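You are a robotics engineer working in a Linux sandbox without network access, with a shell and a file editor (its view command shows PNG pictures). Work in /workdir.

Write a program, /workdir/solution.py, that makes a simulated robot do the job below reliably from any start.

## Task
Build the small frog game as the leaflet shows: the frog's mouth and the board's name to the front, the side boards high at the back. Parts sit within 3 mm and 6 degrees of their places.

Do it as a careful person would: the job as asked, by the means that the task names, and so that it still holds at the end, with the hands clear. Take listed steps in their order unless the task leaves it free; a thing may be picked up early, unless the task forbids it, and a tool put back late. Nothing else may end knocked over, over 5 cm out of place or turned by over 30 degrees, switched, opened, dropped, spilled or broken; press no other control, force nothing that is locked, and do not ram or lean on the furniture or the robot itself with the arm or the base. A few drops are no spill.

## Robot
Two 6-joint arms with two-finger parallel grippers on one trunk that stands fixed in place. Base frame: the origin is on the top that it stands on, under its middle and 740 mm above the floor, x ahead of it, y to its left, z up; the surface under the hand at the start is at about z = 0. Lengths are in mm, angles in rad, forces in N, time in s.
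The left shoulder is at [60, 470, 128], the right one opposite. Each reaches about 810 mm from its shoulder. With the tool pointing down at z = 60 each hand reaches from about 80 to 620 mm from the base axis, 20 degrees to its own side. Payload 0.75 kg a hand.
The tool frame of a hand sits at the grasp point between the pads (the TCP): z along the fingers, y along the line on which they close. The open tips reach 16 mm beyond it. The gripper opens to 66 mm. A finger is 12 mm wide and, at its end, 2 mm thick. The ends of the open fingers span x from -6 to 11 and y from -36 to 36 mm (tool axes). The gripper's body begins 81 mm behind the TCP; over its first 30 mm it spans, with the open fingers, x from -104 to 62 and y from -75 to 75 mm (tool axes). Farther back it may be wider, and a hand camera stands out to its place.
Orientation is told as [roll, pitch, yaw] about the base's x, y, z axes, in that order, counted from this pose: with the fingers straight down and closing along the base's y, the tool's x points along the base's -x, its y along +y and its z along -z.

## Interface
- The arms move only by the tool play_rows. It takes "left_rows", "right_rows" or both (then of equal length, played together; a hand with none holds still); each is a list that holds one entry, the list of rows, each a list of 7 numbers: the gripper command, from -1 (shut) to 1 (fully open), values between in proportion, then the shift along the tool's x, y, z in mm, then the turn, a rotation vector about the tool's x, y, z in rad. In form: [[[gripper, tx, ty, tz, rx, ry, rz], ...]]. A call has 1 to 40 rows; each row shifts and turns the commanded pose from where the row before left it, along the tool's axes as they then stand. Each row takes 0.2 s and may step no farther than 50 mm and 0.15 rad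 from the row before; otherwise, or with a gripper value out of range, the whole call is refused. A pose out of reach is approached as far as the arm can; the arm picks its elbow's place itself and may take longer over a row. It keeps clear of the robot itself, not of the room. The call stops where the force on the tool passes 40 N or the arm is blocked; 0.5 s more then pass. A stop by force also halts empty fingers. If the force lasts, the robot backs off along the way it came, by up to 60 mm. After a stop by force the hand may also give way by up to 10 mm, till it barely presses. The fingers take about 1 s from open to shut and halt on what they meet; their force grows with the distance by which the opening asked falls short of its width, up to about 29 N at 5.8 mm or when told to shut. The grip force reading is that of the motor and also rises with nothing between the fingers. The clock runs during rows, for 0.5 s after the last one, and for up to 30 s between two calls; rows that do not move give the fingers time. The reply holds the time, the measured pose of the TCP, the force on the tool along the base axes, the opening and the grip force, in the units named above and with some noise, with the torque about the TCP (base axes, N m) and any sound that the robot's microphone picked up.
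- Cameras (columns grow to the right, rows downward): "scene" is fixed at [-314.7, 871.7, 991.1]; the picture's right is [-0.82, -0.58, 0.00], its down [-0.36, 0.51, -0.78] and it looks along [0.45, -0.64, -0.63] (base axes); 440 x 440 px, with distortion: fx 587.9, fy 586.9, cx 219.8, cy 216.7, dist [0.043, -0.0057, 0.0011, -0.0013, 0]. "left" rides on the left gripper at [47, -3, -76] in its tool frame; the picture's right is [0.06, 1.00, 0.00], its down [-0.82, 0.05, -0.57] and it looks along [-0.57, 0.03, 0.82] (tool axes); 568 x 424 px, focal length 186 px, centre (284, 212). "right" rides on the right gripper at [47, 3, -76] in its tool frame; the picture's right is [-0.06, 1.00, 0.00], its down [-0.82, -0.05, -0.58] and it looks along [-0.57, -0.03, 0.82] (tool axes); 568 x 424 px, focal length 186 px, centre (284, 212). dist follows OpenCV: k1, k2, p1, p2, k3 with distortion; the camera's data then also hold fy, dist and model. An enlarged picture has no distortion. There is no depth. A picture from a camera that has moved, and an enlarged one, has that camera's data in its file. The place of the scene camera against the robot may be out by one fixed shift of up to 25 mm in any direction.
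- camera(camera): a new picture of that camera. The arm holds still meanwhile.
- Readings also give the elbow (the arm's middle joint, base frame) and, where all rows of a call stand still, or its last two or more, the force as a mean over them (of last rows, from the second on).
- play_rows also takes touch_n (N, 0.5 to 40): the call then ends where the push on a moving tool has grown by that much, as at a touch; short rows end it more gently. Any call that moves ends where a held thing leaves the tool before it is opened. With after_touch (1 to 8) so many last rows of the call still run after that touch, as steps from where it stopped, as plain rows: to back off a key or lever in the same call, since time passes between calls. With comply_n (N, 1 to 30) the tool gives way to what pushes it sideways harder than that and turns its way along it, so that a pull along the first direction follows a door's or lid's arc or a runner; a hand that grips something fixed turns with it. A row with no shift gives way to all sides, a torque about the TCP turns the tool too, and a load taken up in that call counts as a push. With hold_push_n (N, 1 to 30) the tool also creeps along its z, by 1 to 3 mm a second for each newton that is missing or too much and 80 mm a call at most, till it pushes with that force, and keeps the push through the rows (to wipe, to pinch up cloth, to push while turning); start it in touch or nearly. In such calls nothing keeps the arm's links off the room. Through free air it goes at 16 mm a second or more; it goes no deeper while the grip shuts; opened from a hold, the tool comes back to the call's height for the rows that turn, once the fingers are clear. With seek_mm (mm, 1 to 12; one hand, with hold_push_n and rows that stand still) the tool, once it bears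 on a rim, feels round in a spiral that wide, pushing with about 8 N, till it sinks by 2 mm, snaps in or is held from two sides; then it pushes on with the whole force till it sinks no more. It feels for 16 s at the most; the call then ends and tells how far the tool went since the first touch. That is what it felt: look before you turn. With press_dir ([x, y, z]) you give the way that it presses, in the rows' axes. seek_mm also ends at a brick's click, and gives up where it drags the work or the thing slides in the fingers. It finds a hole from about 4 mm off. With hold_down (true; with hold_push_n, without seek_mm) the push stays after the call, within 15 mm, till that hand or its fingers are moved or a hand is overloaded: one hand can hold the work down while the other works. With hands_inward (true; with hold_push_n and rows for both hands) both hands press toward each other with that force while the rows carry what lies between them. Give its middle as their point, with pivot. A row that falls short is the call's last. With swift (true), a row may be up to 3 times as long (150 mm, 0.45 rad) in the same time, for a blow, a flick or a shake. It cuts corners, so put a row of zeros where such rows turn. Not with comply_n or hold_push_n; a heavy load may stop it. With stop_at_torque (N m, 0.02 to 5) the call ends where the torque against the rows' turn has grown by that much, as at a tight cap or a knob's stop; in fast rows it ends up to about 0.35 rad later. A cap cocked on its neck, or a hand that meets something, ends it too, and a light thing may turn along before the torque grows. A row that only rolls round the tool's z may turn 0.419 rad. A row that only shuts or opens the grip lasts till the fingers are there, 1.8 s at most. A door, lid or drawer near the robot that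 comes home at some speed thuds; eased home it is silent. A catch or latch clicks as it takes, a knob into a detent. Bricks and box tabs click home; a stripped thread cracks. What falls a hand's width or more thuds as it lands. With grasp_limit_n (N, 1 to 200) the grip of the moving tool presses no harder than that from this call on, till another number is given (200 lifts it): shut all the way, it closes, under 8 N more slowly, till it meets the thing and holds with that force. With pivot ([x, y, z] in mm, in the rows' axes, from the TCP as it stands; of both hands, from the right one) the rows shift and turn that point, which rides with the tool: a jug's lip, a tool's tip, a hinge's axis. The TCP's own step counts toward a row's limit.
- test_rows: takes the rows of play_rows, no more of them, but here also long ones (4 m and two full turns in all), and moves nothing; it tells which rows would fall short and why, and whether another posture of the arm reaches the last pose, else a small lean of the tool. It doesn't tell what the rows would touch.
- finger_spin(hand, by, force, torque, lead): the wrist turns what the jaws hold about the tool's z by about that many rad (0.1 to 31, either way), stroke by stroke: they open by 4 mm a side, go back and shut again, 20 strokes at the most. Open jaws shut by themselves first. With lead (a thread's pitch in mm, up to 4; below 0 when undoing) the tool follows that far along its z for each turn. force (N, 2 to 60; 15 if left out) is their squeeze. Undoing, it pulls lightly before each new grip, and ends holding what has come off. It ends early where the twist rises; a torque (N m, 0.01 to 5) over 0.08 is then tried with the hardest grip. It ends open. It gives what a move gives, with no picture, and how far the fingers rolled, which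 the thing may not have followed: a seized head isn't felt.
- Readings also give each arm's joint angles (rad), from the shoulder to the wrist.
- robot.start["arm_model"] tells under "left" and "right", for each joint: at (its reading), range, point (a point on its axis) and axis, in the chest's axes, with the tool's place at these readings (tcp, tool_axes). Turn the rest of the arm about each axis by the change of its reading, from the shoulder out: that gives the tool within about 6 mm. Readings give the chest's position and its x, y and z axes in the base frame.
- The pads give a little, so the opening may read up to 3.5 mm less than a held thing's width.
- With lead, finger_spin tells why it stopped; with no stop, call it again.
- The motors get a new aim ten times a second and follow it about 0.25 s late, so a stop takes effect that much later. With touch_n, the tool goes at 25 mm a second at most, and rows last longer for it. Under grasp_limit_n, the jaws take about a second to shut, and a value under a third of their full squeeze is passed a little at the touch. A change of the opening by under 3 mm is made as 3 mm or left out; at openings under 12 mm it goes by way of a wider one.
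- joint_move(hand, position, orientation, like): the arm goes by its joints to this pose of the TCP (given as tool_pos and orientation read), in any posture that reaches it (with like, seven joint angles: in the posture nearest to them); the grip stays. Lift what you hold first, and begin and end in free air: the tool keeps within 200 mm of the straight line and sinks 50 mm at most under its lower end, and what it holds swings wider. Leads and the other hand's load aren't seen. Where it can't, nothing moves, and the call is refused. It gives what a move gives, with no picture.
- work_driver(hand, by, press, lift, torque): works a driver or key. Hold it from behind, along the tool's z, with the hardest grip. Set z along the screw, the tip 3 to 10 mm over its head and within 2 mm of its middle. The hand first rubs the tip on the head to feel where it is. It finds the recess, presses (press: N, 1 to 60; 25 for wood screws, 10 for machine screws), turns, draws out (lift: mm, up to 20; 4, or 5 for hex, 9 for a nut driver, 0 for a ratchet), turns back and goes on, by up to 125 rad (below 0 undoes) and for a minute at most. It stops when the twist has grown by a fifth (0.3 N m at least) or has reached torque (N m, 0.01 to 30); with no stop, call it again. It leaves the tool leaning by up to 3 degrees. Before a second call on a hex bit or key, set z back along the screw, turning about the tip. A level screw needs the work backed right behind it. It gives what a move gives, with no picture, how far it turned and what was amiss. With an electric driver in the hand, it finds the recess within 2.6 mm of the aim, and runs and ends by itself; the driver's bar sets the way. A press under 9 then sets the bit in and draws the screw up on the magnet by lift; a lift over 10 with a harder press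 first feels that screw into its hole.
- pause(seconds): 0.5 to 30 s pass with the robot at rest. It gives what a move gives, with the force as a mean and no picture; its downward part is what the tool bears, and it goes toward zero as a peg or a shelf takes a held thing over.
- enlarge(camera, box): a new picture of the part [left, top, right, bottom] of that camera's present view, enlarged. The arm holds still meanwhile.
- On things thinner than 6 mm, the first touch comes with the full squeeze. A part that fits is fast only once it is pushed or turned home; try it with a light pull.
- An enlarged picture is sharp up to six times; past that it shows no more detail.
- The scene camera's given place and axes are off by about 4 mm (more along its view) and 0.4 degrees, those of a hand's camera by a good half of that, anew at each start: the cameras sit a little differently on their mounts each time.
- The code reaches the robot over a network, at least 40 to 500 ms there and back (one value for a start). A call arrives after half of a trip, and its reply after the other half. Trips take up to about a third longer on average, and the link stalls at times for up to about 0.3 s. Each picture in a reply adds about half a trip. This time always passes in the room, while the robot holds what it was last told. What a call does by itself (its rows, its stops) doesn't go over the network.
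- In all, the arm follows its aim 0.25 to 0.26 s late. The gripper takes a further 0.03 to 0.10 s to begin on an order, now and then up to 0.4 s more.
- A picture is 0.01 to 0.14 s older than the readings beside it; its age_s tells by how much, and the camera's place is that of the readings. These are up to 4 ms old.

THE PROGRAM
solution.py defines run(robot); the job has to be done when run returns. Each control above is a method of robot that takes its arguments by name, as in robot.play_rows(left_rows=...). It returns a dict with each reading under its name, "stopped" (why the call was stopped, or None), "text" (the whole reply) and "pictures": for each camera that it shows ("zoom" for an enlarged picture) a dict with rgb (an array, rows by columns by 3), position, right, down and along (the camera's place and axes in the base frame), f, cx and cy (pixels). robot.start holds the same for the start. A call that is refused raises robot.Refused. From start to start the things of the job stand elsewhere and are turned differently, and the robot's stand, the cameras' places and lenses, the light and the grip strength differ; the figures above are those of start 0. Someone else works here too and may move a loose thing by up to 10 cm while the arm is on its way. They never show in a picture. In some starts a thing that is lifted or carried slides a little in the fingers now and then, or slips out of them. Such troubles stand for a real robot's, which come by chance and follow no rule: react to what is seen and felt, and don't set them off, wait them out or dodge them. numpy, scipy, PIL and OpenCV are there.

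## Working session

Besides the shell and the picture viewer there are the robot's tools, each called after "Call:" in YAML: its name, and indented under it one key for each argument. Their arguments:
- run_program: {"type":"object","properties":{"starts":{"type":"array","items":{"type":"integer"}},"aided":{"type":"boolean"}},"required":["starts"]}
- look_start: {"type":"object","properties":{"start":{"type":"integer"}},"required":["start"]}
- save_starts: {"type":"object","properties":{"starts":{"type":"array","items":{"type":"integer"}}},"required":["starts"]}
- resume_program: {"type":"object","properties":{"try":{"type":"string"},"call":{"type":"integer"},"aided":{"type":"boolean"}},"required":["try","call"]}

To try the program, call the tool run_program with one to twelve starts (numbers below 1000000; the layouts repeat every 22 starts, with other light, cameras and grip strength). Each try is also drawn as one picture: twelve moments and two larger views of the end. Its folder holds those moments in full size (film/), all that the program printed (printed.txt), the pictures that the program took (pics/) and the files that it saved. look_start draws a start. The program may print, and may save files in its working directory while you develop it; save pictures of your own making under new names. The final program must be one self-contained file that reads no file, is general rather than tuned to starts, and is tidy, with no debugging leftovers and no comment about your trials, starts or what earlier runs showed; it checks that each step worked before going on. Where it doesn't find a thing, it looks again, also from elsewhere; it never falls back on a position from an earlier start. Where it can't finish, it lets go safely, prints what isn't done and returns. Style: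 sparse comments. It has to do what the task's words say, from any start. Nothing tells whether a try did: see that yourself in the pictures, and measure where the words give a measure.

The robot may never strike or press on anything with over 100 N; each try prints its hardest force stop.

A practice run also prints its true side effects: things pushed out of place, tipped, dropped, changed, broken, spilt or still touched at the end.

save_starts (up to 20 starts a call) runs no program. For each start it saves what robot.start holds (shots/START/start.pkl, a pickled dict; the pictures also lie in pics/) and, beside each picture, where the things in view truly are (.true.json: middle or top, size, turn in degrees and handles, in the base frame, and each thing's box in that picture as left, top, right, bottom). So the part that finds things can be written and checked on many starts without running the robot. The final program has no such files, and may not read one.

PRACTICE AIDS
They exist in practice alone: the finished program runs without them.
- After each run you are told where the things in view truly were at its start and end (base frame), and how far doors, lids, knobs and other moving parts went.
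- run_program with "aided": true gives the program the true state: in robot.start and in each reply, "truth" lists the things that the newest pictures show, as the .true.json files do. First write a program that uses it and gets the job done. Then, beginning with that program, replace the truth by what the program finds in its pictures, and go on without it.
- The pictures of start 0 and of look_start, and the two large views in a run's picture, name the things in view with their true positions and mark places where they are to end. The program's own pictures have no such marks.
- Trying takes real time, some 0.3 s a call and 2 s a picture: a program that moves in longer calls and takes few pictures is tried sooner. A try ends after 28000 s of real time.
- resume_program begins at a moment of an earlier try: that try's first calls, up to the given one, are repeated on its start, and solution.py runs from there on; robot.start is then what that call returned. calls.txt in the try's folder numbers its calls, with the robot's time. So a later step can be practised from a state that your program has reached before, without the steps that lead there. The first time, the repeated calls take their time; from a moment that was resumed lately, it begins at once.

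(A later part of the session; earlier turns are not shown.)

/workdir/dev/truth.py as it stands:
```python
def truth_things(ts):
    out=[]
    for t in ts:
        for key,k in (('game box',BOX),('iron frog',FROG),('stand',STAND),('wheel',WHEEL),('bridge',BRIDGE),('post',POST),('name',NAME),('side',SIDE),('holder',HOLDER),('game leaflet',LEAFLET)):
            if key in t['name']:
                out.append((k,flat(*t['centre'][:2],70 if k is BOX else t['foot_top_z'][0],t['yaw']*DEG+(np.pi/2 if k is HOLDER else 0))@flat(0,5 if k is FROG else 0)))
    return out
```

```bash
cd /workdir && wc -l src/*.py && cat dev/build.sh
```

```text
   92 src/a_geometry.py
  106 src/b_shapes.py
  140 src/c_models.py
  224 src/d_vision.py
  281 src/e_arm.py
  257 src/f_plan.py
  154 src/g_sight.py
  191 src/h_survey.py
  282 src/i_work.py
 1727 total
#!/bin/bash
# usage: build.sh final | dev | aided
cd /workdir
python - "$@" <<'P'
import sys,glob
mode=sys.argv[1]
s='\n'.join(open(f).read() for f in sorted(glob.glob('src/*.py')))
if mode!='final': s+='\n'+open('dev/truth.py').read()+open('dev/hook.py').read()
if mode=='aided': s+=open('dev/aid.py').read()
for extra in sys.argv[2:]: s+=open(extra).read()
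open('solution.py','w').write(s); compile(s,'solution.py','exec'); print(mode,s.count('\n'),'lines')
P
```

```bash
cd /workdir && cat src/a_geometry.py src/b_shapes.py src/c_models.py
```

```text
"""Builds the small frog game with two arms, guided by the hand cameras."""
import functools
import itertools
import re

import cv2
import numpy as np
from scipy.sparse.csgraph import dijkstra
from scipy.spatial import ConvexHull
from scipy.spatial.transform import Rotation

DEG = np.pi / 180
EX, EY, EZ = np.eye(3)
DOWN = np.diag([-1.0, 1.0, -1.0])


# ---------------------------------------------------------------- geometry

def turn(vector):
    return cv2.Rodrigues(np.array(vector, float))[0]


def turn_vector(R):
    return Rotation.from_matrix(R[:3, :3]).as_rotvec()


def pose(R=None, p=(0, 0, 0)):
    T = np.eye(4)
    if R is not None:
        T[:3, :3] = R
    T[:3, 3] = p
    return T


def flat(x, y, z=0.0, yaw=0.0):
    return pose(turn(EZ * yaw), (x, y, z))


def inverse(T):
    return pose(T[:3, :3].T, -T[:3, :3].T @ T[:3, 3])


def apply(T, points):
    return np.asarray(points, float) @ T[:3, :3].T + T[:3, 3]


def shifted(T, offset):
    return pose(T[:3, :3], T[:3, 3] + offset)


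def backed(T, distance):
    return shifted(T, -distance * T[:3, 2])


def step(v):
    return pose(turn(v[3:]), v[:3])


def difference(A, B):
    D = inverse(A) @ B
    return np.concatenate([D[:3, 3], turn_vector(D)])


def near(A, B, distance, angle):
    return np.linalg.norm(A[:3, 3] - B[:3, 3]) < distance and np.sum(A[:3, :3] * B[:3, :3]) > 1 + 2 * np.cos(angle)


def pivoted(T, R, point):
    return pose(R, point - R @ point) @ T


def adjoint(T):
    """Carries a small step in the frame T over to the frame that T is given in."""
    R = T[:3, :3]
    return np.block([[R, np.cross(T[:3, 3], R.T).T], [np.zeros((3, 3)), R]])


def spread(*sigma):
    return np.diag(np.square(sigma))


def unit(v):
    return v / np.maximum(np.linalg.norm(v, axis=-1, keepdims=True), 1e-9)


def yaw_of(T):
    return np.arctan2(T[1, 0] - T[0, 1], T[0, 0] + T[1, 1])


def lean_of(T):
    return np.arccos(np.clip(T[2, 2], -1, 1))


# ------------------------------------------------------------------ shapes

class Shape:
    """A body made of convex solids, with sample points on its edges and on the rims of its holes."""

    def __init__(self, solids, holes=(), spacing=2.0):
        self.solids = [np.array(s, float) for s in solids]
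        self.corners = np.vstack(self.solids)
        hulls = [ConvexHull(s) for s in self.solids]
        planes = [np.unique(np.round(h.equations, 5), axis=0) for h in hulls]
        self.planes = np.vstack(planes)
        self.first = np.cumsum([0] + [len(p) for p in planes[:-1]])
        rows = []
        for hull in hulls:
            for i, neighbours in enumerate(hull.neighbors):
                for k, j in enumerate(neighbours):
                    n1, n2 = hull.equations[[i, j], :3]
                    if i < j and n1 @ n2 < 0.9999:
                        a, b = hull.points[np.delete(hull.simplices[i], k)]
                        rows += self._along(a, b, n1, n2, spacing)
        rows = np.array(rows)
        P, n1, n2 = rows[:, :3], rows[:, 6:9], rows[:, 9:12]
        rows = list(rows[(self.distance(P + 0.3 * n1 - 0.05 * n2) > 0) & (self.distance(P + 0.3 * n2 - 0.05 * n1) > 0)])
        count = len(rows)
        for x, y, z, r, depth in holes:
            rim = ring(x, y, z, r, 24)
            for a, b in zip(rim, np.roll(rim, -1, axis=0)):
                wall = unit([x, y, z] - (a + b) / 2)
                rows += self._along(a, b, wall, EZ, spacing / 2)
                rows += self._along(a - depth * EZ, b - depth * EZ, wall, -EZ, spacing / 2, depth, 2 * r)
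        rows = np.array(rows)
        self.P, self.tangent, self.n1, self.n2 = (rows[:, k:k + 3] for k in (0, 3, 6, 9))
        self.depth, self.bore = rows[:, 12], rows[:, 13]
        self.sharp = (np.arange(len(rows)) < count) & (np.sum(self.n1 * self.n2, axis=1) < 0.75)
        self.middle = (self.corners.min(0) + self.corners.max(0)) / 2
        self.radius = np.linalg.norm(self.corners - self.middle, axis=1).max()
        self.skin = np.vstack([self.corners, self.P])

    @staticmethod
    def _along(a, b, n1, n2, spacing, depth=0, bore=1):
        n = max(1, round(np.linalg.norm((b - a) / spacing)))
        return [[*(a + (b - a) * (i + 0.5) / n), *unit(b - a), *n1, *n2, depth, bore] for i in range(n)]

    def distance(self, points):
        """A lower bound of the points' distance; negative inside."""
        d = points @ self.planes[:, :3].T + self.planes[:, 3]
        return np.maximum.reduceat(d, self.first, axis=1).min(axis=1)

    def hides(self, points, eye, margin=-0.15):
        start = (points @ self.planes[:, :3].T + self.planes[:, 3] - margin).astype(np.float32)
        rate = (self.planes[:, :3] @ eye + self.planes[:, 3] - margin).astype(np.float32) - start
        t = -start / np.where(np.abs(rate) < 1e-6, 1e-6, rate)
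        enter = np.maximum.reduceat(np.where(rate <= -1e-6, t, 0), self.first, axis=1)
        leave = np.minimum.reduceat(np.where(rate > -1e-6, t, 1), self.first, axis=1)
        return (np.maximum(enter, 0) < np.minimum(leave, 1)).any(axis=1)


class Room:
    """The table and a set of obstacles, each a shape with its pose."""

    def __init__(self, items):
        self.items = [(shape, inverse(T), apply(T, shape.skin)) for shape, T in items]
        self.low = np.array([skin.min(0) for _, _, skin in self.items])
        self.high = np.array([skin.max(0) for _, _, skin in self.items])

    def distance(self, points):
        return np.min([shape.distance(apply(into, points)) for shape, into, _ in self.items], axis=0)

    def clearance(self, shape, T, least=30.0, table=True):
        points, back = apply(T, shape.skin), inverse(T)
        low, high = points.min(0), points.max(0)
        least = min(least, low[2]) if table else least
        near = max(least, 0)
        for i in np.flatnonzero(((self.low < high + near) & (self.high > low - near)).all(axis=1)):
            other, into, skin = self.items[i]
            least = min(least, other.distance(apply(into, points)).min(), shape.distance(apply(back, skin)).min())
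        return least


def block(xs, ys, zs):
    return np.array(list(itertools.product(xs, ys, zs)), float)


def ring(x, y, z, r, n=16):
    a = np.arange(n) * 2 * np.pi / n
    return np.stack([x + r * np.cos(a), y + r * np.sin(a), np.full(n, z)], axis=1)


def drum(x, y, zs, r, n=8):
    return np.vstack([ring(x, y, z, r, n) for z in zs])


def slab(outline, half):
    """An outline in x and z, drawn out along y."""
    return np.array([(x, y, z) for x, z in outline for y in (-half, half)], float)


def egg(centre, radii, pitch=0.0):
    ball = np.vstack([ring(0, 0, np.sin(a), np.cos(a), 16) for a in np.linspace(-1.2, 1.2, 7)] + [EZ, -EZ])
    return apply(pose(turn(EX * pitch), centre), ball * radii)


def around(solids, count):
    return [apply(flat(0, 0, 0, 2 * np.pi * k / count), s) for k in range(count) for s in solids]


# ------------------------------------------------------------------- parts
# Each part's origin is the middle of its underside; the box's is the middle of its top, its front toward -y.

BOX_TOP = 70.0
HOLES = [(s * 92, y) for s in (1, -1) for y in (75, 15, -60)] + [(0, 80), (0, -65)]
CORNERS = [(sx * 143, sy * 118) for sy in (1, -1) for sx in (1, -1)]
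PINS = [(s * x, y) for s in (1, -1) for x, y in ((31, 12), (39, -65), (66, -60), (118, -60))]
FINGER_MIDDLE = 2.5
# A tint weighs a pixel's lightness, redness and yellowness; the two figures are where it begins and is full.
GREEN, RED = ((0, -1, 0), 0.13, 0.3), ((0, 1, 0), 0.28, 0.48)
YELLOW, BLACK = ((0, 0.5, 1), 0.15, 0.4), ((-1, 0, -1), 0.3, 0.7)


class Grasp:
    """The tool's pose T in a part's frame, the part's width there and the opening to come with."""

    def __init__(self, T, width, opening, cost=0.0):
        self.T, self.width, self.opening, self.cost = T, width, opening, cost


class Kind:
    """shape is fitted to pictures, bulk is kept clear of; depth is how far above its seat the part engages,
    and play is the axis about which the seat lets it turn."""

    def __init__(self, name, shape, bulk=None, tint=None, turns=1, depth=0.0, holds=(), tip=0.0, play=np.zeros(3)):
        self.name, self.shape, self.tint, self.turns, self.depth, self.play = name, shape, tint, turns, depth, play
        self.rests = [np.eye(4)]
        self.bulk = Shape(shape.solids if bulk is None else bulk, spacing=9)
        self.ends = np.array([(x, 0, 0) for x in (shape.corners[:, 0].min(), shape.corners[:, 0].max())])
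        self.grasps = []
        palm = Room([(PALM, np.eye(4))])
        for (place, width, opening, cost), flip, tilt in itertools.product(holds, (0, np.pi), TILTS):
            T = place @ flat(0, 0, 0, flip) @ pose(turn(EY * tilt) @ DOWN) @ flat(-FINGER_MIDDLE, 0, -tip)
            if palm.clearance(self.bulk, inverse(T), table=False) > 6:
                self.grasps.append(Grasp(T, width, opening, cost + (tilt / (30 * DEG)) ** 2))


TILTS = np.array([0, 15, -15, 28, -28, 40, -40]) * DEG
PALM_SOLIDS = [block((-34, 34), (-75, 75), (-77, -112)), block((-34, 34), (-34, 34), (-112, -230)),
               block((-114, -34), (-28, 28), (-96, -146)), block((34, 64), (-12, 12), (-80, -95))]
PALM = Shape(PALM_SOLIDS, spacing=14)
LINK = Shape([block((-32, 32), (-32, 32), (-25, 310))], spacing=25)
FOOT = Shape([drum(0, 0, (0, 22), 102), drum(0, 0, (22, 80), 70), drum(0, 0, (80, 175), 55)], spacing=20)
POLE = Shape([drum(0, 0, (0, 38), 52), drum(0, 0, (38, 80), 37),
              np.vstack([ring(0, 0, 70, 21, 8), ring(-175, 0, 570, 21, 8)])], spacing=20)
BEYOND = Shape([block((150, 1200), (580, 1200), (0, 900))], spacing=2000)


@functools.cache
def hand(width):
    finger = np.vstack([block((-4, 10), (0, 2.5), (16,)), block((-29, 27), (2, 25), (-60, -77))])
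    knuckle = np.vstack([block((0, 22), (2, 20), (-40,)), block((0, 33), (2, 25), (-52, -70))])
    return Shape([(s + (0, width / 2, 0)) * (1, side, 1) for s in (finger, knuckle) for side in (1, -1)]
                 + PALM_SOLIDS, spacing=12)


def make_box():
    tenon = np.vstack([block((-4.8, 4.8), (-4.8, 4.8), (0, 16)), block((-3.8, 3.8), (-3.8, 3.8), (18,))])
    tenons = [tenon + (x, y, 0) for x, y in CORNERS]
    top = Shape([block((-160.1, 160.1), (-135.1, 135.1), (-10, 0))] + tenons,
                [(x, y, 0, 16.7, 10) for x, y in HOLES], spacing=5)
    pins = [drum(x, y, (0, 8), 3, 4) for x, y in PINS]
    return Kind("box", top, [block((-160, 160), (-135, 135), (-BOX_TOP, 0))] + tenons + pins)


def make_frog():
    plate = block((-39, 39), (-24, 24), (0, 5.8))
    tongue = drum(0, 0, (34, 34.2), 1, 20) * (15.5, 13.9, 1) + (0, -16.8, 0)
    solids = [plate, egg((0, 2, 23.7), (20.1, 25.2, 17.2), -0.49), tongue,
              egg((0, -17.9, 30), (18.4, 16, 5)), egg((0, -8.8, 47), (19.1, 18.8, 6.4), -0.73)]
    for s in (1, -1):
        solids += [egg((s * 11, -6.8, 55.1), (5, 5, 5)), egg((s * 18.1, 10.8, 14.6), (6.5, 13.9, 10.3), -0.32)]
    body = np.vstack([block((-24, 24), (-22, 26), (6, 24)), block((-19, 19), (-34,), (30,)),
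                      block((-17, 17), (-25, 0), (61,))])
    return Kind("frog", Shape(solids, [(s * 31, 0, 5.8, 3.6, 5.8) for s in (1, -1)]), [plate, body], GREEN,
                depth=11.5, holds=[(flat(0, -11, 17, np.pi / 2), 38, 66, 0)], tip=12)


def make_stand():
    plate = block((-46, 46), (-23, 23), (0, 5.8))
    upright = [block((25.1, 30.9), (-10.9, 10.9), (5, 29.4))]
    for s in (1, -1):
        upright.append(np.vstack([block((25.1, 30.9), (s * 3.75, s * 10.9), (29.4, 38.2)),
                                  block((25.1, 30.9), (s * 7, s * 10.9), (42.7,))]))
    holes = [(0, 0, 5.8, 17.1, 5.8), (39, 0, 5.8, 3.6, 5.8), (-39, 0, 5.8, 3.6, 5.8)]
    return Kind("mill stand", Shape([plate] + around(upright, 2), holes),
                [plate] + around([block((25, 31), (-11, 11), (5, 43))], 2), BLACK,
                turns=2, depth=11.5, holds=[(flat(s * 28, 0, z, np.pi / 2), 6, 30, cost) for s in (1, -1) for z, cost in ((28, 0), (36, 2))])


def make_wheel():
    axle = drum(0, 0, (-35.7, 35.7), 2.9, 14)[:, [2, 0, 1]] + (0, 0, 15)
    paddles = block((-22.9, 22.9), (-19.9, 19.9), (-1.1, 1.1))
    shape = Shape([axle] + [apply(pose(turn(EX * s * np.pi / 4), (0, 0, 15)), paddles) for s in (1, -1)])
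    return Kind("paddle wheel", shape, [block((-23, 23), (-15, 15), (0, 30)), block((-36, 36), (-3, 3), (12, 18))],
                YELLOW, turns=2, depth=25, holds=[(flat(0, 0, 22), 30, 52, 0), (flat(0, 0, 11), 30, 44, -4)], play=EX)


def make_bridge():
    a = np.linspace(0, np.pi, 13)
    arch = [slab([(r * np.cos(t), 18 + r * np.sin(t)) for t in a[i:i + 2] for r in (17.6, 20.5)], 9) for i in range(12)]
    leg = [block((17.6, 20.5), (-9, 9), (0, 18)), block((17.6, 33), (-9, 9), (0, 5.8))]
    shape = Shape(arch + around(leg, 2), [(s * 26, 0, 5.8, 3.6, 5.8) for s in (1, -1)])
    hoop = slab([(s * x, z) for s in (1, -1) for x, z in ((20.5, 0), (20.5, 27), (9, 38.5))], 9)
    return Kind("bridge", shape, [block((-33, 33), (-9, 9), (0, 6)), hoop], BLACK,
                turns=2, depth=11.5, holds=[(flat(0, 0, z), 18, 42, cost) for z, cost in ((28, 0), (36, 2))])


def make_post():
    pillar = np.vstack([block((3.7, 13), (3.7, 13), (0, 66)), block((5.7, 13), (5.7, 13), (70,))])
    core = np.vstack([block((-8, 8), (-8, 8), (0, 66)), block((-6, 6), (-6, 6), (70,))])
    holds = [(flat(0, 0, 0, a) @ flat(x, 0, z), 26, 50, cost) for a in (0, np.pi / 2)
             for x, z, cost in ((0, 44, 0), (0, 56, 1.5), (15, 70, 25), (-15, 70, 25))]
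    return Kind("post", Shape(around([pillar], 4) + [core]), [block((-13, 13), (-13, 13), (0, 70))], YELLOW,
                turns=4, depth=18, holds=holds, play=EZ)


def make_board(name, tint, top, balance, coarse=1):
    xs, zs = np.transpose(top)
    foot = [(xs[0], 0), (xs[-1], 0)]
    holds = [(flat(balance + d, 0, np.interp(balance + d, xs, zs) - deep), 6, 30, (d / 45) ** 2 + cost)
             for d in (0, 30, -30, 55, -55, 80, -80) for deep, cost in ((23, 0), (12, 2))]
    return Kind(name, Shape([slab(foot + top, 2.9)], spacing=np.array([4, 4, 1.6])), [slab(foot + top[::coarse], 3)], tint,
                depth=70, holds=holds)


BOX, FROG, STAND, WHEEL, BRIDGE, POST = make_box(), make_frog(), make_stand(), make_wheel(), make_bridge(), make_post()
NAME = make_board("name board", GREEN, [(134 * u, 108 - 41.5 * u * u) for u in np.linspace(-1, 1, 25)], 0, coarse=4)
SIDE = make_board("side board", RED, [(-109, 35.5), (80, 67.7), (109, 67.7)], 12)
BOARDS = (NAME, SIDE)
MARKS = Shape([drum(x, y, (-1, 0), 20) for x, y in HOLES] + [drum(x, y, (0, 20), 9) for x, y in CORNERS], spacing=40)
HOLDER = Kind("board holder", Shape([block((-60, 60), (-62, 62), (0, 20))], spacing=4))
LEAFLET = Kind("leaflet", Shape([np.array([(x, y, z) for x in (-210, 210)
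                                           for y, z in ((-96, 0), (38, 265), (96, 0))])], spacing=12))

# The leaflet's steps, each with its seats in the box's frame.
STEPS = [(FROG, [flat(0, 12)]), (STAND, [flat(0, -65)]), (WHEEL, [flat(0, -65, 17.3)]),
         (BRIDGE, [flat(x, -60) for x in (92, -92)]), (POST, [flat(x, y) for x, y in CORNERS]),
         (NAME, [flat(0, 118)]), (SIDE, [flat(x, 0, 0, np.pi / 2) for x in (143, -143)])]
```

```bash
cd /workdir && cat src/d_vision.py src/e_arm.py
```

```text
# ------------------------------------------------------------------ vision

PAD = 28
TONES = np.float32([[1 / 3, 2, 0.75], [1 / 3, -2, 0.75], [1 / 3, 0, -1.5]])
HUES = np.float32([[1 / 3, 1, 0], [1 / 3, -1, 1], [1 / 3, 0, -1]])


class View:
    """A picture with its focal length, its centre and its camera's pose T; with a tint, only its edges count."""

    def __init__(self, rgb, f, centre, T, tint=None):
        self.rgb, self.f, self.centre, self.T, self.tint = rgb, f, centre, T, tint
        self.size = np.array(rgb.shape[1::-1])
        self.soft = cv2.GaussianBlur(rgb.astype(np.float32), (0, 0), 0.7) + 14
        self.tones = np.log(self.soft) @ TONES
        self.gate = np.ones(rgb.shape[:2], np.float32) if tint is None else cv2.dilate(self.likeness(tint), np.ones((5, 5)))
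        self.maps = {}

    @staticmethod
    def of(picture):
        axes = np.array([picture["right"], picture["down"], picture["along"]]).T
        return View(np.asarray(picture["rgb"]), picture["f"], np.array([picture["cx"], picture["cy"]]) - 0.5,
                    pose(turn(turn_vector(axes)), picture["position"]))

    def hues(self):
        """Lightness and yellowness against the surroundings, and redness against grey wood."""
        hues = np.log(self.soft) @ HUES
        small = np.clip((cv2.resize(hues, (71, 53), interpolation=cv2.INTER_AREA) + (-2, 0, 1)) * 64, 0, 255)
        ground = cv2.resize(cv2.medianBlur(small.astype(np.uint8), 19), tuple(self.size)) / 64 - (-2, 0, 1)
        return (hues - ground * (1, 0, 1) - (0, 0.17, 0)).astype(np.float32)

    def likeness(self, tint):
        weights, low, high = tint
        return np.clip((self.hues @ np.float32(weights) - low) / (high - low), 0, 1)

    def fill(self, kind, T, others):
        """How much of what shows of the part at T has its tint."""
        inside = self.silhouette(kind.shape, T) > 0
        pixels = np.argwhere(inside)[::7, ::-1]
        depth = apply(inverse(self.T) @ T, kind.shape.middle)[2] - min(kind.shape.radius, 30)
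        u, v = pixels[self.sees(self.T[:3, 3] + self.rays(pixels) * depth, others)].T
        return self.likeness(kind.tint)[v, u].sum() / (len(u) + 1)

    def of_kind(self, kind):
        if kind in BOARDS and kind not in self.maps:
            self.maps[kind] = View(self.rgb, self.f, self.centre, self.T, kind.tint)
        return self.maps.get(kind, self)

    def coarse(self, point, grain):
        """The picture shrunk till a pixel is about that many mm wide at the point."""
        n = int(np.clip(grain * self.f / np.linalg.norm(point - self.T[:3, 3]), 1, 4))
        w, h = self.size // n
        rgb = cv2.resize(self.rgb[:h * n, :w * n], (w, h), interpolation=cv2.INTER_AREA)
        return self if n == 1 else View(rgb, self.f / n, (self.centre + 0.5) / n - 0.5, self.T, self.tint)

    def project(self, points):
        P = apply(inverse(self.T), points)
        z = np.maximum(P[..., 2:], 1e-3)
        return P[..., :2] / z * self.f + self.centre

    def rays(self, pixels):
        xy = (np.asarray(pixels, float) - self.centre) / self.f
        return np.concatenate([xy, np.ones_like(xy[..., :1])], axis=-1) @ self.T[:3, :3].T

    def onto(self, pixels, z):
        d = self.rays(pixels)
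        return self.T[:3, 3] + d * (z - self.T[2, 3]) / np.minimum(d[..., 2:], -1e-3)

    def inside(self, pixels, border=2):
        return ((pixels > border) & (pixels < self.size - 1 - border)).all(axis=-1)

    def sees(self, points, others, border=2):
        ok = self.inside(self.project(points), border)
        for shape, T, margin in others:
            back, index = inverse(T), np.flatnonzero(ok)
            if len(index):
                ok[index] = ~shape.hides(apply(back, points[index]), apply(back, self.T[:3, 3]), margin)
        return ok

    def edge_maps(self, cell):
        """Edge strength in eight directions, on a grid of that many pixels."""
        if cell not in self.maps:
            small = cv2.resize(self.tones, None, fx=1 / cell, fy=1 / cell, interpolation=cv2.INTER_AREA)
            gx, gy = (cv2.Sobel(small, cv2.CV_32F, *d) / 4 for d in ((1, 0), (0, 1)))
            across = [np.linalg.norm(gx * np.cos(a) + gy * np.sin(a), axis=2) for a in np.arange(8) * np.pi / 8]
            clear = [np.maximum(across[k] - across[k - 4], 0) for k in range(8)]
            gate = cv2.resize(self.gate, None, fx=1 / cell, fy=1 / cell, interpolation=cv2.INTER_AREA)
            self.maps[cell] = [np.pad(cv2.GaussianBlur(gate * c / (c + 0.15), (0, 0), 0.8), PAD) for c in clear]
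        return self.maps[cell]

    def silhouette(self, shape, T):
        mask = np.zeros(self.size[::-1], np.uint8)
        for solid in shape.solids:
            if apply(inverse(self.T) @ T, solid)[:, 2].min() > 1:
                uv = np.clip(self.project(apply(T, solid)), -20000, 20000)
                cv2.fillConvexPoly(mask, cv2.convexHull(np.round(uv * 8).astype(np.int32)), 1, shift=3)
        return mask


def sample(image, pixels):
    uv = np.ascontiguousarray(pixels, np.float32)
    return cv2.remap(image, uv[..., 0], uv[..., 1], cv2.INTER_LINEAR, borderMode=cv2.BORDER_REPLICATE)


def visible_edges(view, shape, T, others=()):
    """Indices of the edge samples in plain sight. others: (shape, pose, margin) of what may hide them."""
    eye = apply(inverse(T), view.T[:3, 3])
    sight = unit(eye - shape.P)
    f1, f2 = np.sum(sight * shape.n1, axis=1), np.sum(sight * shape.n2, axis=1)
    ok = (-f1 * f2 > shape.depth / shape.bore * (1 - f2 ** 2)) | (shape.sharp & (np.minimum(f1, f2) > 0.1))
    ok &= view.inside(view.project(apply(T, shape.P))) & (np.abs(np.sum(sight * shape.tangent, axis=1)) < 0.97)
    index = np.flatnonzero(ok)
    P = shape.P + sight * (shape.depth / np.maximum(np.abs(f2), 0.05))[:, None]
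    for other, where, margin in [(shape, T, -0.15), *others]:
        if len(index):
            local = inverse(where) @ T
            index = index[~other.hides(apply(local, P[index]), apply(local, eye), margin)]
    return index


def edge_frames(view, shape, T, index):
    P = shape.P[index]
    uv = view.project(apply(T, P))
    along = unit(view.project(apply(T, P + 0.1 * shape.tangent[index])) - uv)
    return uv, along, along[:, ::-1] * [1, -1]


def edge_profiles(view, uv, along, normal, reach):
    """The colour change across each edge and its scatter along it, at offsets of -reach to reach pixels."""
    line = uv[:, None] + normal[:, None] * np.arange(-reach - 1, reach + 2)[None, :, None]
    rgb = np.array([sample(view.soft, line + along[:, None] * s) for s in (-2.4, -1.2, 0, 1.2, 2.4)])
    change = ((rgb[:, :, 2:] - rgb[:, :, :-2]) / rgb.mean(axis=(0, 2), keepdims=True)) @ TONES
    strength = np.linalg.norm(change.mean(axis=0), axis=2) * sample(view.gate, line[:, 1:-1])
    return strength, np.sqrt(change.var(axis=0).sum(axis=2))


def find_edges(view, uv, along, normal, reach):
    strength, scatter = edge_profiles(view, uv, along, normal, reach + 1)
    mid, low, high = strength[:, 1:-1], strength[:, :-2], strength[:, 2:]
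    grain = np.median(scatter, axis=1, keepdims=True)
    clear = np.maximum(mid - 0.02 - grain - 0.5 * scatter[:, 1:-1], 0)
    offsets = np.arange(-reach, reach + 1)
    merit = np.where((mid >= low) & (mid > high), clear / (clear + 0.2), 0) * np.exp(-0.7 * (offsets / reach) ** 2)
    rows, best = np.arange(len(uv)), merit.argmax(axis=1)
    a, b, c = low[rows, best], mid[rows, best], high[rows, best]
    offset = offsets[best] + np.clip(0.5 * (a - c) / np.minimum(a - 2 * b + c, -1e-6), -0.5, 0.5)
    return offset, np.where(merit[rows, best] > 0, np.minimum(clear[rows, best] / 0.1, 1), 0)


class Fit:
    """A pose, the share of the visible edge samples that were found there, their count and the covariance."""

    def __init__(self, T, share=0.0, count=0, cov=None):
        self.T, self.share, self.count, self.cov = T, share, count, cov
        self.merit = share * count ** 0.3


def refine(views, shape, T, doubt, others, reaches, prior):
    """Moves the shape till its edges lie on those of the pictures; doubt is the prior's covariance."""
    weight = np.linalg.inv(doubt)
    for reach in reaches:
        found = []
        for view, hiding in zip(views, others):
            index = visible_edges(view, shape, T, hiding)
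            if len(index):
                uv, along, normal = edge_frames(view, shape, T, index)
                offset, trust = find_edges(view, uv, along, normal, reach)
                found.append((view, shape.P[index], normal, uv + normal * offset[:, None], trust))
        if not found:
            return Fit(T)
        for scale in reach * np.array([0.6, 0.4, 0.3, 0.25]):
            H, g, good, count = weight.copy(), weight @ difference(T, prior), 0, 0
            for view, P, normal, goal, trust in found:
                C = inverse(view.T) @ T
                Q = apply(C, P)
                xy = Q[:, :2] / Q[:, 2:]
                error = np.sum((goal - view.centre - xy * view.f) * normal, axis=1)
                pull = np.column_stack([normal, -np.sum(normal * xy, axis=1)]) * view.f / Q[:, 2:] @ C[:3, :3]
                J = np.hstack([pull, np.cross(P, pull)])
                w = trust / (1 + (error / scale) ** 2 / 2) ** 2 / (2 * scale) ** 2
                H += J.T @ (J * w[:, None])
                g += J.T @ (w * error)
                good += np.sum(np.minimum(2 * trust, 1) * (np.abs(error) < 1.2))
                count += len(P)
            T = T @ step(np.linalg.solve(H, g))
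    return Fit(T, good / count, count, np.linalg.inv(H))


def best_shifts(view, shape, T, others, reach, keep=3):
    """The shifts in the picture, of up to reach pixels, that lay most of the shape's edges on edges."""
    index = visible_edges(view, shape, T, others)
    if len(index) < 10:
        return []
    index = index[::1 + len(index) // 200]
    uv, _, normal = edge_frames(view, shape, T, index)
    cell = max(1, round(reach / 16))
    maps = view.edge_maps(cell)
    n = int(np.ceil(reach / cell))
    turns = np.round(np.arctan2(normal[:, 1], normal[:, 0]) / np.pi * 8).astype(int) % 8
    score = np.zeros((2 * n + 1, 2 * n + 1), np.float32)
    for (u, v), k in zip(np.round((uv + 0.5) / cell - 0.5).astype(int) + PAD, turns):
        score += maps[k][v - n:v + n + 1, u - n:u + n + 1]
    peaks = np.argwhere(score >= cv2.dilate(score, np.ones((5, 5))))
    peaks = sorted(peaks, key=lambda p: -score[tuple(p)])[:keep]
    return [(score[tuple(p)] / (len(uv) + 15), uv.mean(axis=0), (p[::-1] - n) * cell) for p in peaks]


def search(views, shape, guesses, doubt, others, reach, keep=4, grain=0.7):
    """Tries each guess at shifts of up to reach mm in the first view, and refines the best, coarsely at first."""
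    middle = apply(guesses[0], shape.middle)
    rough = [view.coarse(middle, grain) for view in views]
    eye, trials = rough[0].T[:3, 3], []
    pixels = max(3, reach * rough[0].f / np.linalg.norm(middle - eye))
    for T in guesses:
        for score, uv, shift in best_shifts(rough[0], shape, T, others[0], pixels):
            R = turn(np.cross(unit(rough[0].rays(uv)), unit(rough[0].rays(uv + shift))))
            trials.append((score, pose(R, eye - R @ eye) @ T, T))
    trials.sort(key=lambda t: -t[0])
    fits = [(refine(rough, shape, T, doubt, others, (6, 4, 3, 2), prior), prior) for _, T, prior in trials[:keep]]
    fits.sort(key=lambda f: -f[0].merit)
    fits = [refine(views, shape, fit.T, doubt, others, (3, 2, 2), prior) for fit, prior in fits[:1 + keep // 3]]
    return max(fits, key=lambda f: f.merit, default=Fit(guesses[0]))

# -------------------------------------------------------------------- arms

UPPER_ARM, ELBOW_BEND, FOREARM, HAND = 305.85, 0.1959, 300.0, 199.8
JOINT_LOW = np.array([-2.95, -1.7, 0.42, -2.9, 0.15, -2.95])
JOINT_HIGH = np.array([2.95, 1.17, 3.0, 2.9, 2.13, 2.95])
FULL_OPEN = 66.0


class Trouble(Exception):
    pass


class Stopped(Trouble):
    pass


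def links(shoulder, q):
    R = turn(EZ * q[0])
    upper = pose(R @ turn(EY * (q[1] + ELBOW_BEND)), shoulder)
    return upper, pose(R @ turn(EY * (q[1] + q[2])), apply(upper, EZ * UPPER_ARM))


def forward(shoulder, q):
    fore = links(shoulder, q)[1]
    R = fore[:3, :3] @ turn(EZ * q[3]) @ turn(EY * q[4]) @ turn(EZ * q[5])
    return pose(R, apply(fore, EZ * FOREARM) + R[:, 2] * HAND)


def joints(shoulder, T):
    """The joint angles for a pose of the tool; past its reach the arm is stretched."""
    w = T[:3, 3] - T[:3, 2] * HAND - shoulder
    c = min(max((w @ w - UPPER_ARM ** 2 - FOREARM ** 2) / (2 * UPPER_ARM * FOREARM), -1), 1)
    bend = np.arccos(c)
    lift = np.arctan2(np.hypot(w[0], w[1]), w[2]) - np.arctan2(FOREARM * np.sin(bend), UPPER_ARM + FOREARM * c)
    swing = np.arctan2(w[1], w[0])
    M = (turn(EZ * swing) @ turn(EY * (lift + bend))).T @ T[:3, :3]
    return np.array([swing, lift - ELBOW_BEND, bend + ELBOW_BEND, np.arctan2(M[1, 2], M[0, 2]),
                     np.arctan2(np.hypot(M[0, 2], M[1, 2]), M[2, 2]), np.arctan2(M[2, 1], -M[2, 0])])


def shortfall(reply):
    return max(map(float, re.findall(r"short by (\d+)", reply["text"])), default=0)


def eased(n):
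    t = np.arange(1, n + 1) / n
    return t if n < 4 else 0.5 * t + 0.25 * (1 - np.cos(np.pi * t))


def line(A, B, pace):
    d = difference(A, B)
    n = int(max(np.linalg.norm(d[:3]) / pace, np.linalg.norm(d[3:]) / 0.06)) + 1
    return [A @ step(d * t) for t in eased(n)]


class Friction:
    """Tracks, for each joint, how far the command must lead: a sag plus a play in the direction of travel."""

    def __init__(self):
        self.state = np.array([[0, 0, 10, 0, -15, 0], [5, 11, 5, 2, 2, 4]]).T * 1e-3
        self.cov = np.array([spread(10e-3, 0.2 * play) for play in self.state[:, 1]])
        self.noise = np.array([1.2, 1.5, 2.5, 2.5, 3.5, 2]) * 1e-3

    def lead(self, way):
        return self.state[:, 0] + self.state[:, 1] * way

    def unsettle(self, amount):
        self.cov[:, 0, 0] += amount ** 2

    def learn(self, lead, way):
        if np.abs(lead).max() > 0.12:
            return
        for j in np.flatnonzero(way):
            h = np.array([1, way[j]])
            gain = self.cov[j] @ h / (h @ self.cov[j] @ h + self.noise[j] ** 2)
            self.state[j] += gain * (lead[j] - h @ self.state[j])
            self.cov[j] -= np.outer(gain, h @ self.cov[j])
        self.state = np.clip(self.state, (-0.08, 0), (0.08, 0.025))


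class Arm:
    """An arm and its camera. Its poses are true ones: the readings, corrected by what calibration has found."""

    # Joint offsets, the camera's seat, the shoulder's seat, the bending of shoulder and elbow, and a local rest.
    UNKNOWN = np.array([0.02] * 3 + [0.04] * 3 + [1.8] * 3 + [0.004] * 3 + [2] * 3 + [0.004] * 4
                       + [0.45] * 3 + [0.002] * 3)

    def __init__(self, robot, side):
        self.robot, self.side = robot, side
        start = robot.start
        self.shoulder = np.add(start["chest position"], start["arm_model"][side]["point"][1])
        self.error = np.zeros(len(self.UNKNOWN))
        self.friction = Friction()
        self.opening = FULL_OPEN
        self.take(start)
        self.first_view = View.of(start["pictures"][side])
        self.mount = inverse(self.read) @ self.first_view.T
        self.command = pose(DOWN, self.read[:3, 3])
        self.home = pose(DOWN, (*(self.shoulder[:2] + (230, 0)), 270))

    def take(self, reply):
        R = Rotation.from_euler("xyz", reply[self.side + "_orientation"]).as_matrix() @ DOWN
        self.read = pose(R, reply[self.side + "_tool_pos"])
        self.width = reply[self.side + "_grip_width"]

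    @property
    def q(self):
        return joints(self.shoulder, self.read)

    @property
    def T(self):
        return self.true_pose(self.q, self.error)

    def true_pose(self, q, error):
        upper, fore = np.sin(q[1] + ELBOW_BEND), np.sin(q[1] + q[2])
        bending = [0, error[17] * (upper + 0.7 * fore), error[18] * fore, 0, 0, 0]
        seat = pose(turn([error[15], error[16], 0]), self.shoulder + error[12:15])
        return seat @ forward(np.zeros(3), q + error[:6] + bending) @ step(error[19:])

    def lens(self, error=None):
        return self.mount @ step((self.error if error is None else error)[6:12])

    def solve(self, T):
        goal = joints(self.shoulder, T)
        q = goal - self.error[:6]
        for _ in range(2):
            q = q + (goal - joints(self.shoulder, self.true_pose(q, self.error)) + np.pi) % (2 * np.pi) - np.pi
        return q

    def slack(self, T):
        """The least room to a joint's end, in rad; negative when out of reach."""
        q = joints(self.shoulder, T)
        return min((q - JOINT_LOW).min(), (JOINT_HIGH - q).min())

    def bodies(self, T=None, width=None):
        T = self.T if T is None else T
        upper, fore = links(self.shoulder, joints(self.shoulder, T))
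        return [(hand(2 * round((self.width if width is None else width) / 2)), T), (LINK, fore), (LINK, upper)]

    def rows(self, commands):
        rows, last = [], self.command
        grip = float(np.clip(2 * self.opening / FULL_OPEN - 1, -1, 1))
        for T in commands:
            d = difference(last, T)
            n = int(max(np.linalg.norm(d[:3]) / 48, np.linalg.norm(d[3:]) / 0.145)) + 1
            for k in range(n):
                rows.append([grip, *map(float, turn(d[3:] * k / n).T @ d[:3] / n), *map(float, d[3:] / n)])
            last = T
        return rows

    def reaches(self, T):
        """Tells whether the robot's own rule for keeping clear of itself lets the tool go straight to T."""
        rows = self.rows([forward(self.shoulder, self.solve(T))])
        return shortfall(self.robot.test_rows(**{self.side + "_rows": [rows[:40]]})) < 3

    def play(self, commands):
        """Tells whether the last command was in reach."""
        rows = self.rows(commands)
        for i in range(0, len(rows), 40):
            reply = self.robot.play_rows(**{self.side + "_rows": [rows[i:i + 40]]})
            self.take(reply)
            if reply["stopped"]:
                self.command = self.read
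                self.friction.unsettle(0.01)
                raise Stopped(reply["stopped"])
        self.command = commands[-1]
        return shortfall(reply) < 1

    def follow(self, poses, free=True):
        """Takes the tool through these poses, one a row; free tells that it touches nothing."""
        last = start = self.q
        way, commands = np.zeros(6), []
        for T in poses:
            q = self.solve(T)
            moved = np.abs(q - last) > 0.001
            way, last = np.where(moved, np.sign(q - last), way), np.where(moved, q, last)
            commands.append(forward(self.shoulder, q + self.friction.lead(way)))
        if self.play(commands) and free:
            self.friction.unsettle(0.0012 + 0.008 * min(np.abs(last - start).max(), 1))
            self.friction.learn(joints(self.shoulder, self.command) - self.q, way)

    def line(self, T, pace=12.0, free=True):
        self.follow(line(self.T, T, pace), free)

    def settle(self, T, tolerance, points=((0, 0, 0),), tries=5):
        """Corrects till these points of the tool's frame are that near their places; tells how near they came."""
        for left in range(tries, -1, -1):
            off = apply(T, points) - apply(self.T, points)
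            miss = max(np.hypot(off[:, 0], off[:, 1]).max(), np.abs(off[:, 2]).max() / 2.5,
                       np.abs(difference(self.T, T)[3:]).max() * 50)
            if miss < tolerance or not left:
                return miss
            self.follow(line(self.T, T, 6) + [T])

    def relax(self):
        self.play([forward(self.shoulder, self.q + self.friction.lead(0))] * 2)

    def grip(self, opening):
        self.opening = opening
        self.play([self.command])

    def look(self, box=None):
        if box is None:
            view = View.of(self.robot.camera(camera=self.side)["pictures"][self.side])
        else:
            view = View.of(self.robot.enlarge(camera=self.side, box=[float(v) for v in box])["pictures"]["zoom"])
        self.read = view.T @ inverse(self.mount)
        view.T = self.T @ self.lens()
        return view

    def look_at(self, points, border):
        """A picture enlarged on these points, with a border of that many mm."""
        whole = self.first_view
        P = apply(inverse(self.T @ self.lens()), points)
        depth = np.maximum(P[:, 2:], 20)
        uv = np.clip(P[:, :2] / depth * whole.f + whole.centre, 0, whole.size)
        part = np.clip(((np.ptp(uv, axis=0) + 2 * border * whole.f / depth.mean()) / whole.size).max(), 1 / 4, 1)
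        corner = np.clip((uv.min(0) + uv.max(0) - whole.size * part) / 2, 0, whole.size * (1 - part))
        return self.look() if part > 0.9 else self.look([*corner, *(corner + whole.size * part)])


class Calibration:
    """A Kalman filter over the box's place and both arms' unknowns, fed with sightings of the box."""

    def __init__(self, arms):
        self.columns = {arm: 3 + i * len(Arm.UNKNOWN) + np.arange(len(Arm.UNKNOWN)) for i, arm in enumerate(arms)}
        self.place = np.zeros(3)
        self.cov = spread(1, 1, 1, *np.tile(Arm.UNKNOWN, len(arms)))

    @property
    def T(self):
        return flat(self.place[0], self.place[1], BOX_TOP, self.place[2])

    def forget(self, columns, sigma):
        self.cov[columns], self.cov[:, columns] = 0, 0
        self.cov[np.ix_(columns, columns)] = spread(*sigma)

    def put_box(self, T):
        self.place = np.array([T[0, 3], T[1, 3], yaw_of(T)])
        self.forget([0, 1, 2], (20, 20, 0.1))

    def nudge_box(self):
        self.cov[:3, :3] += spread(0.4, 0.4, 0.002)

    def leave(self, arm):
        arm.error[-6:] = 0
        self.forget(self.columns[arm][-6:], Arm.UNKNOWN[-6:])

    def linearise(self, arm, seen):
        """The sighting's departure from what is expected, and how that hangs on the unknowns."""
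        q = arm.q

        def departure(x):
            camera = arm.true_pose(q, x[3:]) @ arm.lens(x[3:])
            return difference(inverse(camera) @ flat(x[0], x[1], BOX_TOP, x[2]), seen)

        x = np.concatenate([self.place, arm.error])
        off, J = departure(x), np.zeros((6, len(self.cov)))
        for column, dx in zip([0, 1, 2, *self.columns[arm]], np.eye(len(x)) * 1e-5):
            J[:, column] = (off - departure(x + dx)) / 1e-5
        return off, J

    def doubt(self, arm):
        """The covariance of the box's pose as this arm's camera would see it."""
        _, J = self.linearise(arm, inverse(arm.T @ arm.lens()) @ self.T)
        return J @ self.cov @ J.T

    def update(self, arm, seen, cov):
        """seen: the box in the camera's frame. Tells whether it agrees with the earlier sightings."""
        off, J = self.linearise(arm, seen)
        S = J @ self.cov @ J.T + 2 * cov + spread(0.15, 0.15, 0.15, 0.0007, 0.0007, 0.0007)
        if off @ np.linalg.solve(S, off) > 60:
            return False
        gain = self.cov @ J.T @ np.linalg.inv(S)
        change = gain @ off
        self.cov -= gain @ S @ gain.T
        self.place += change[:3]
        for each, columns in self.columns.items():
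            each.error += change[columns]
        return True
```

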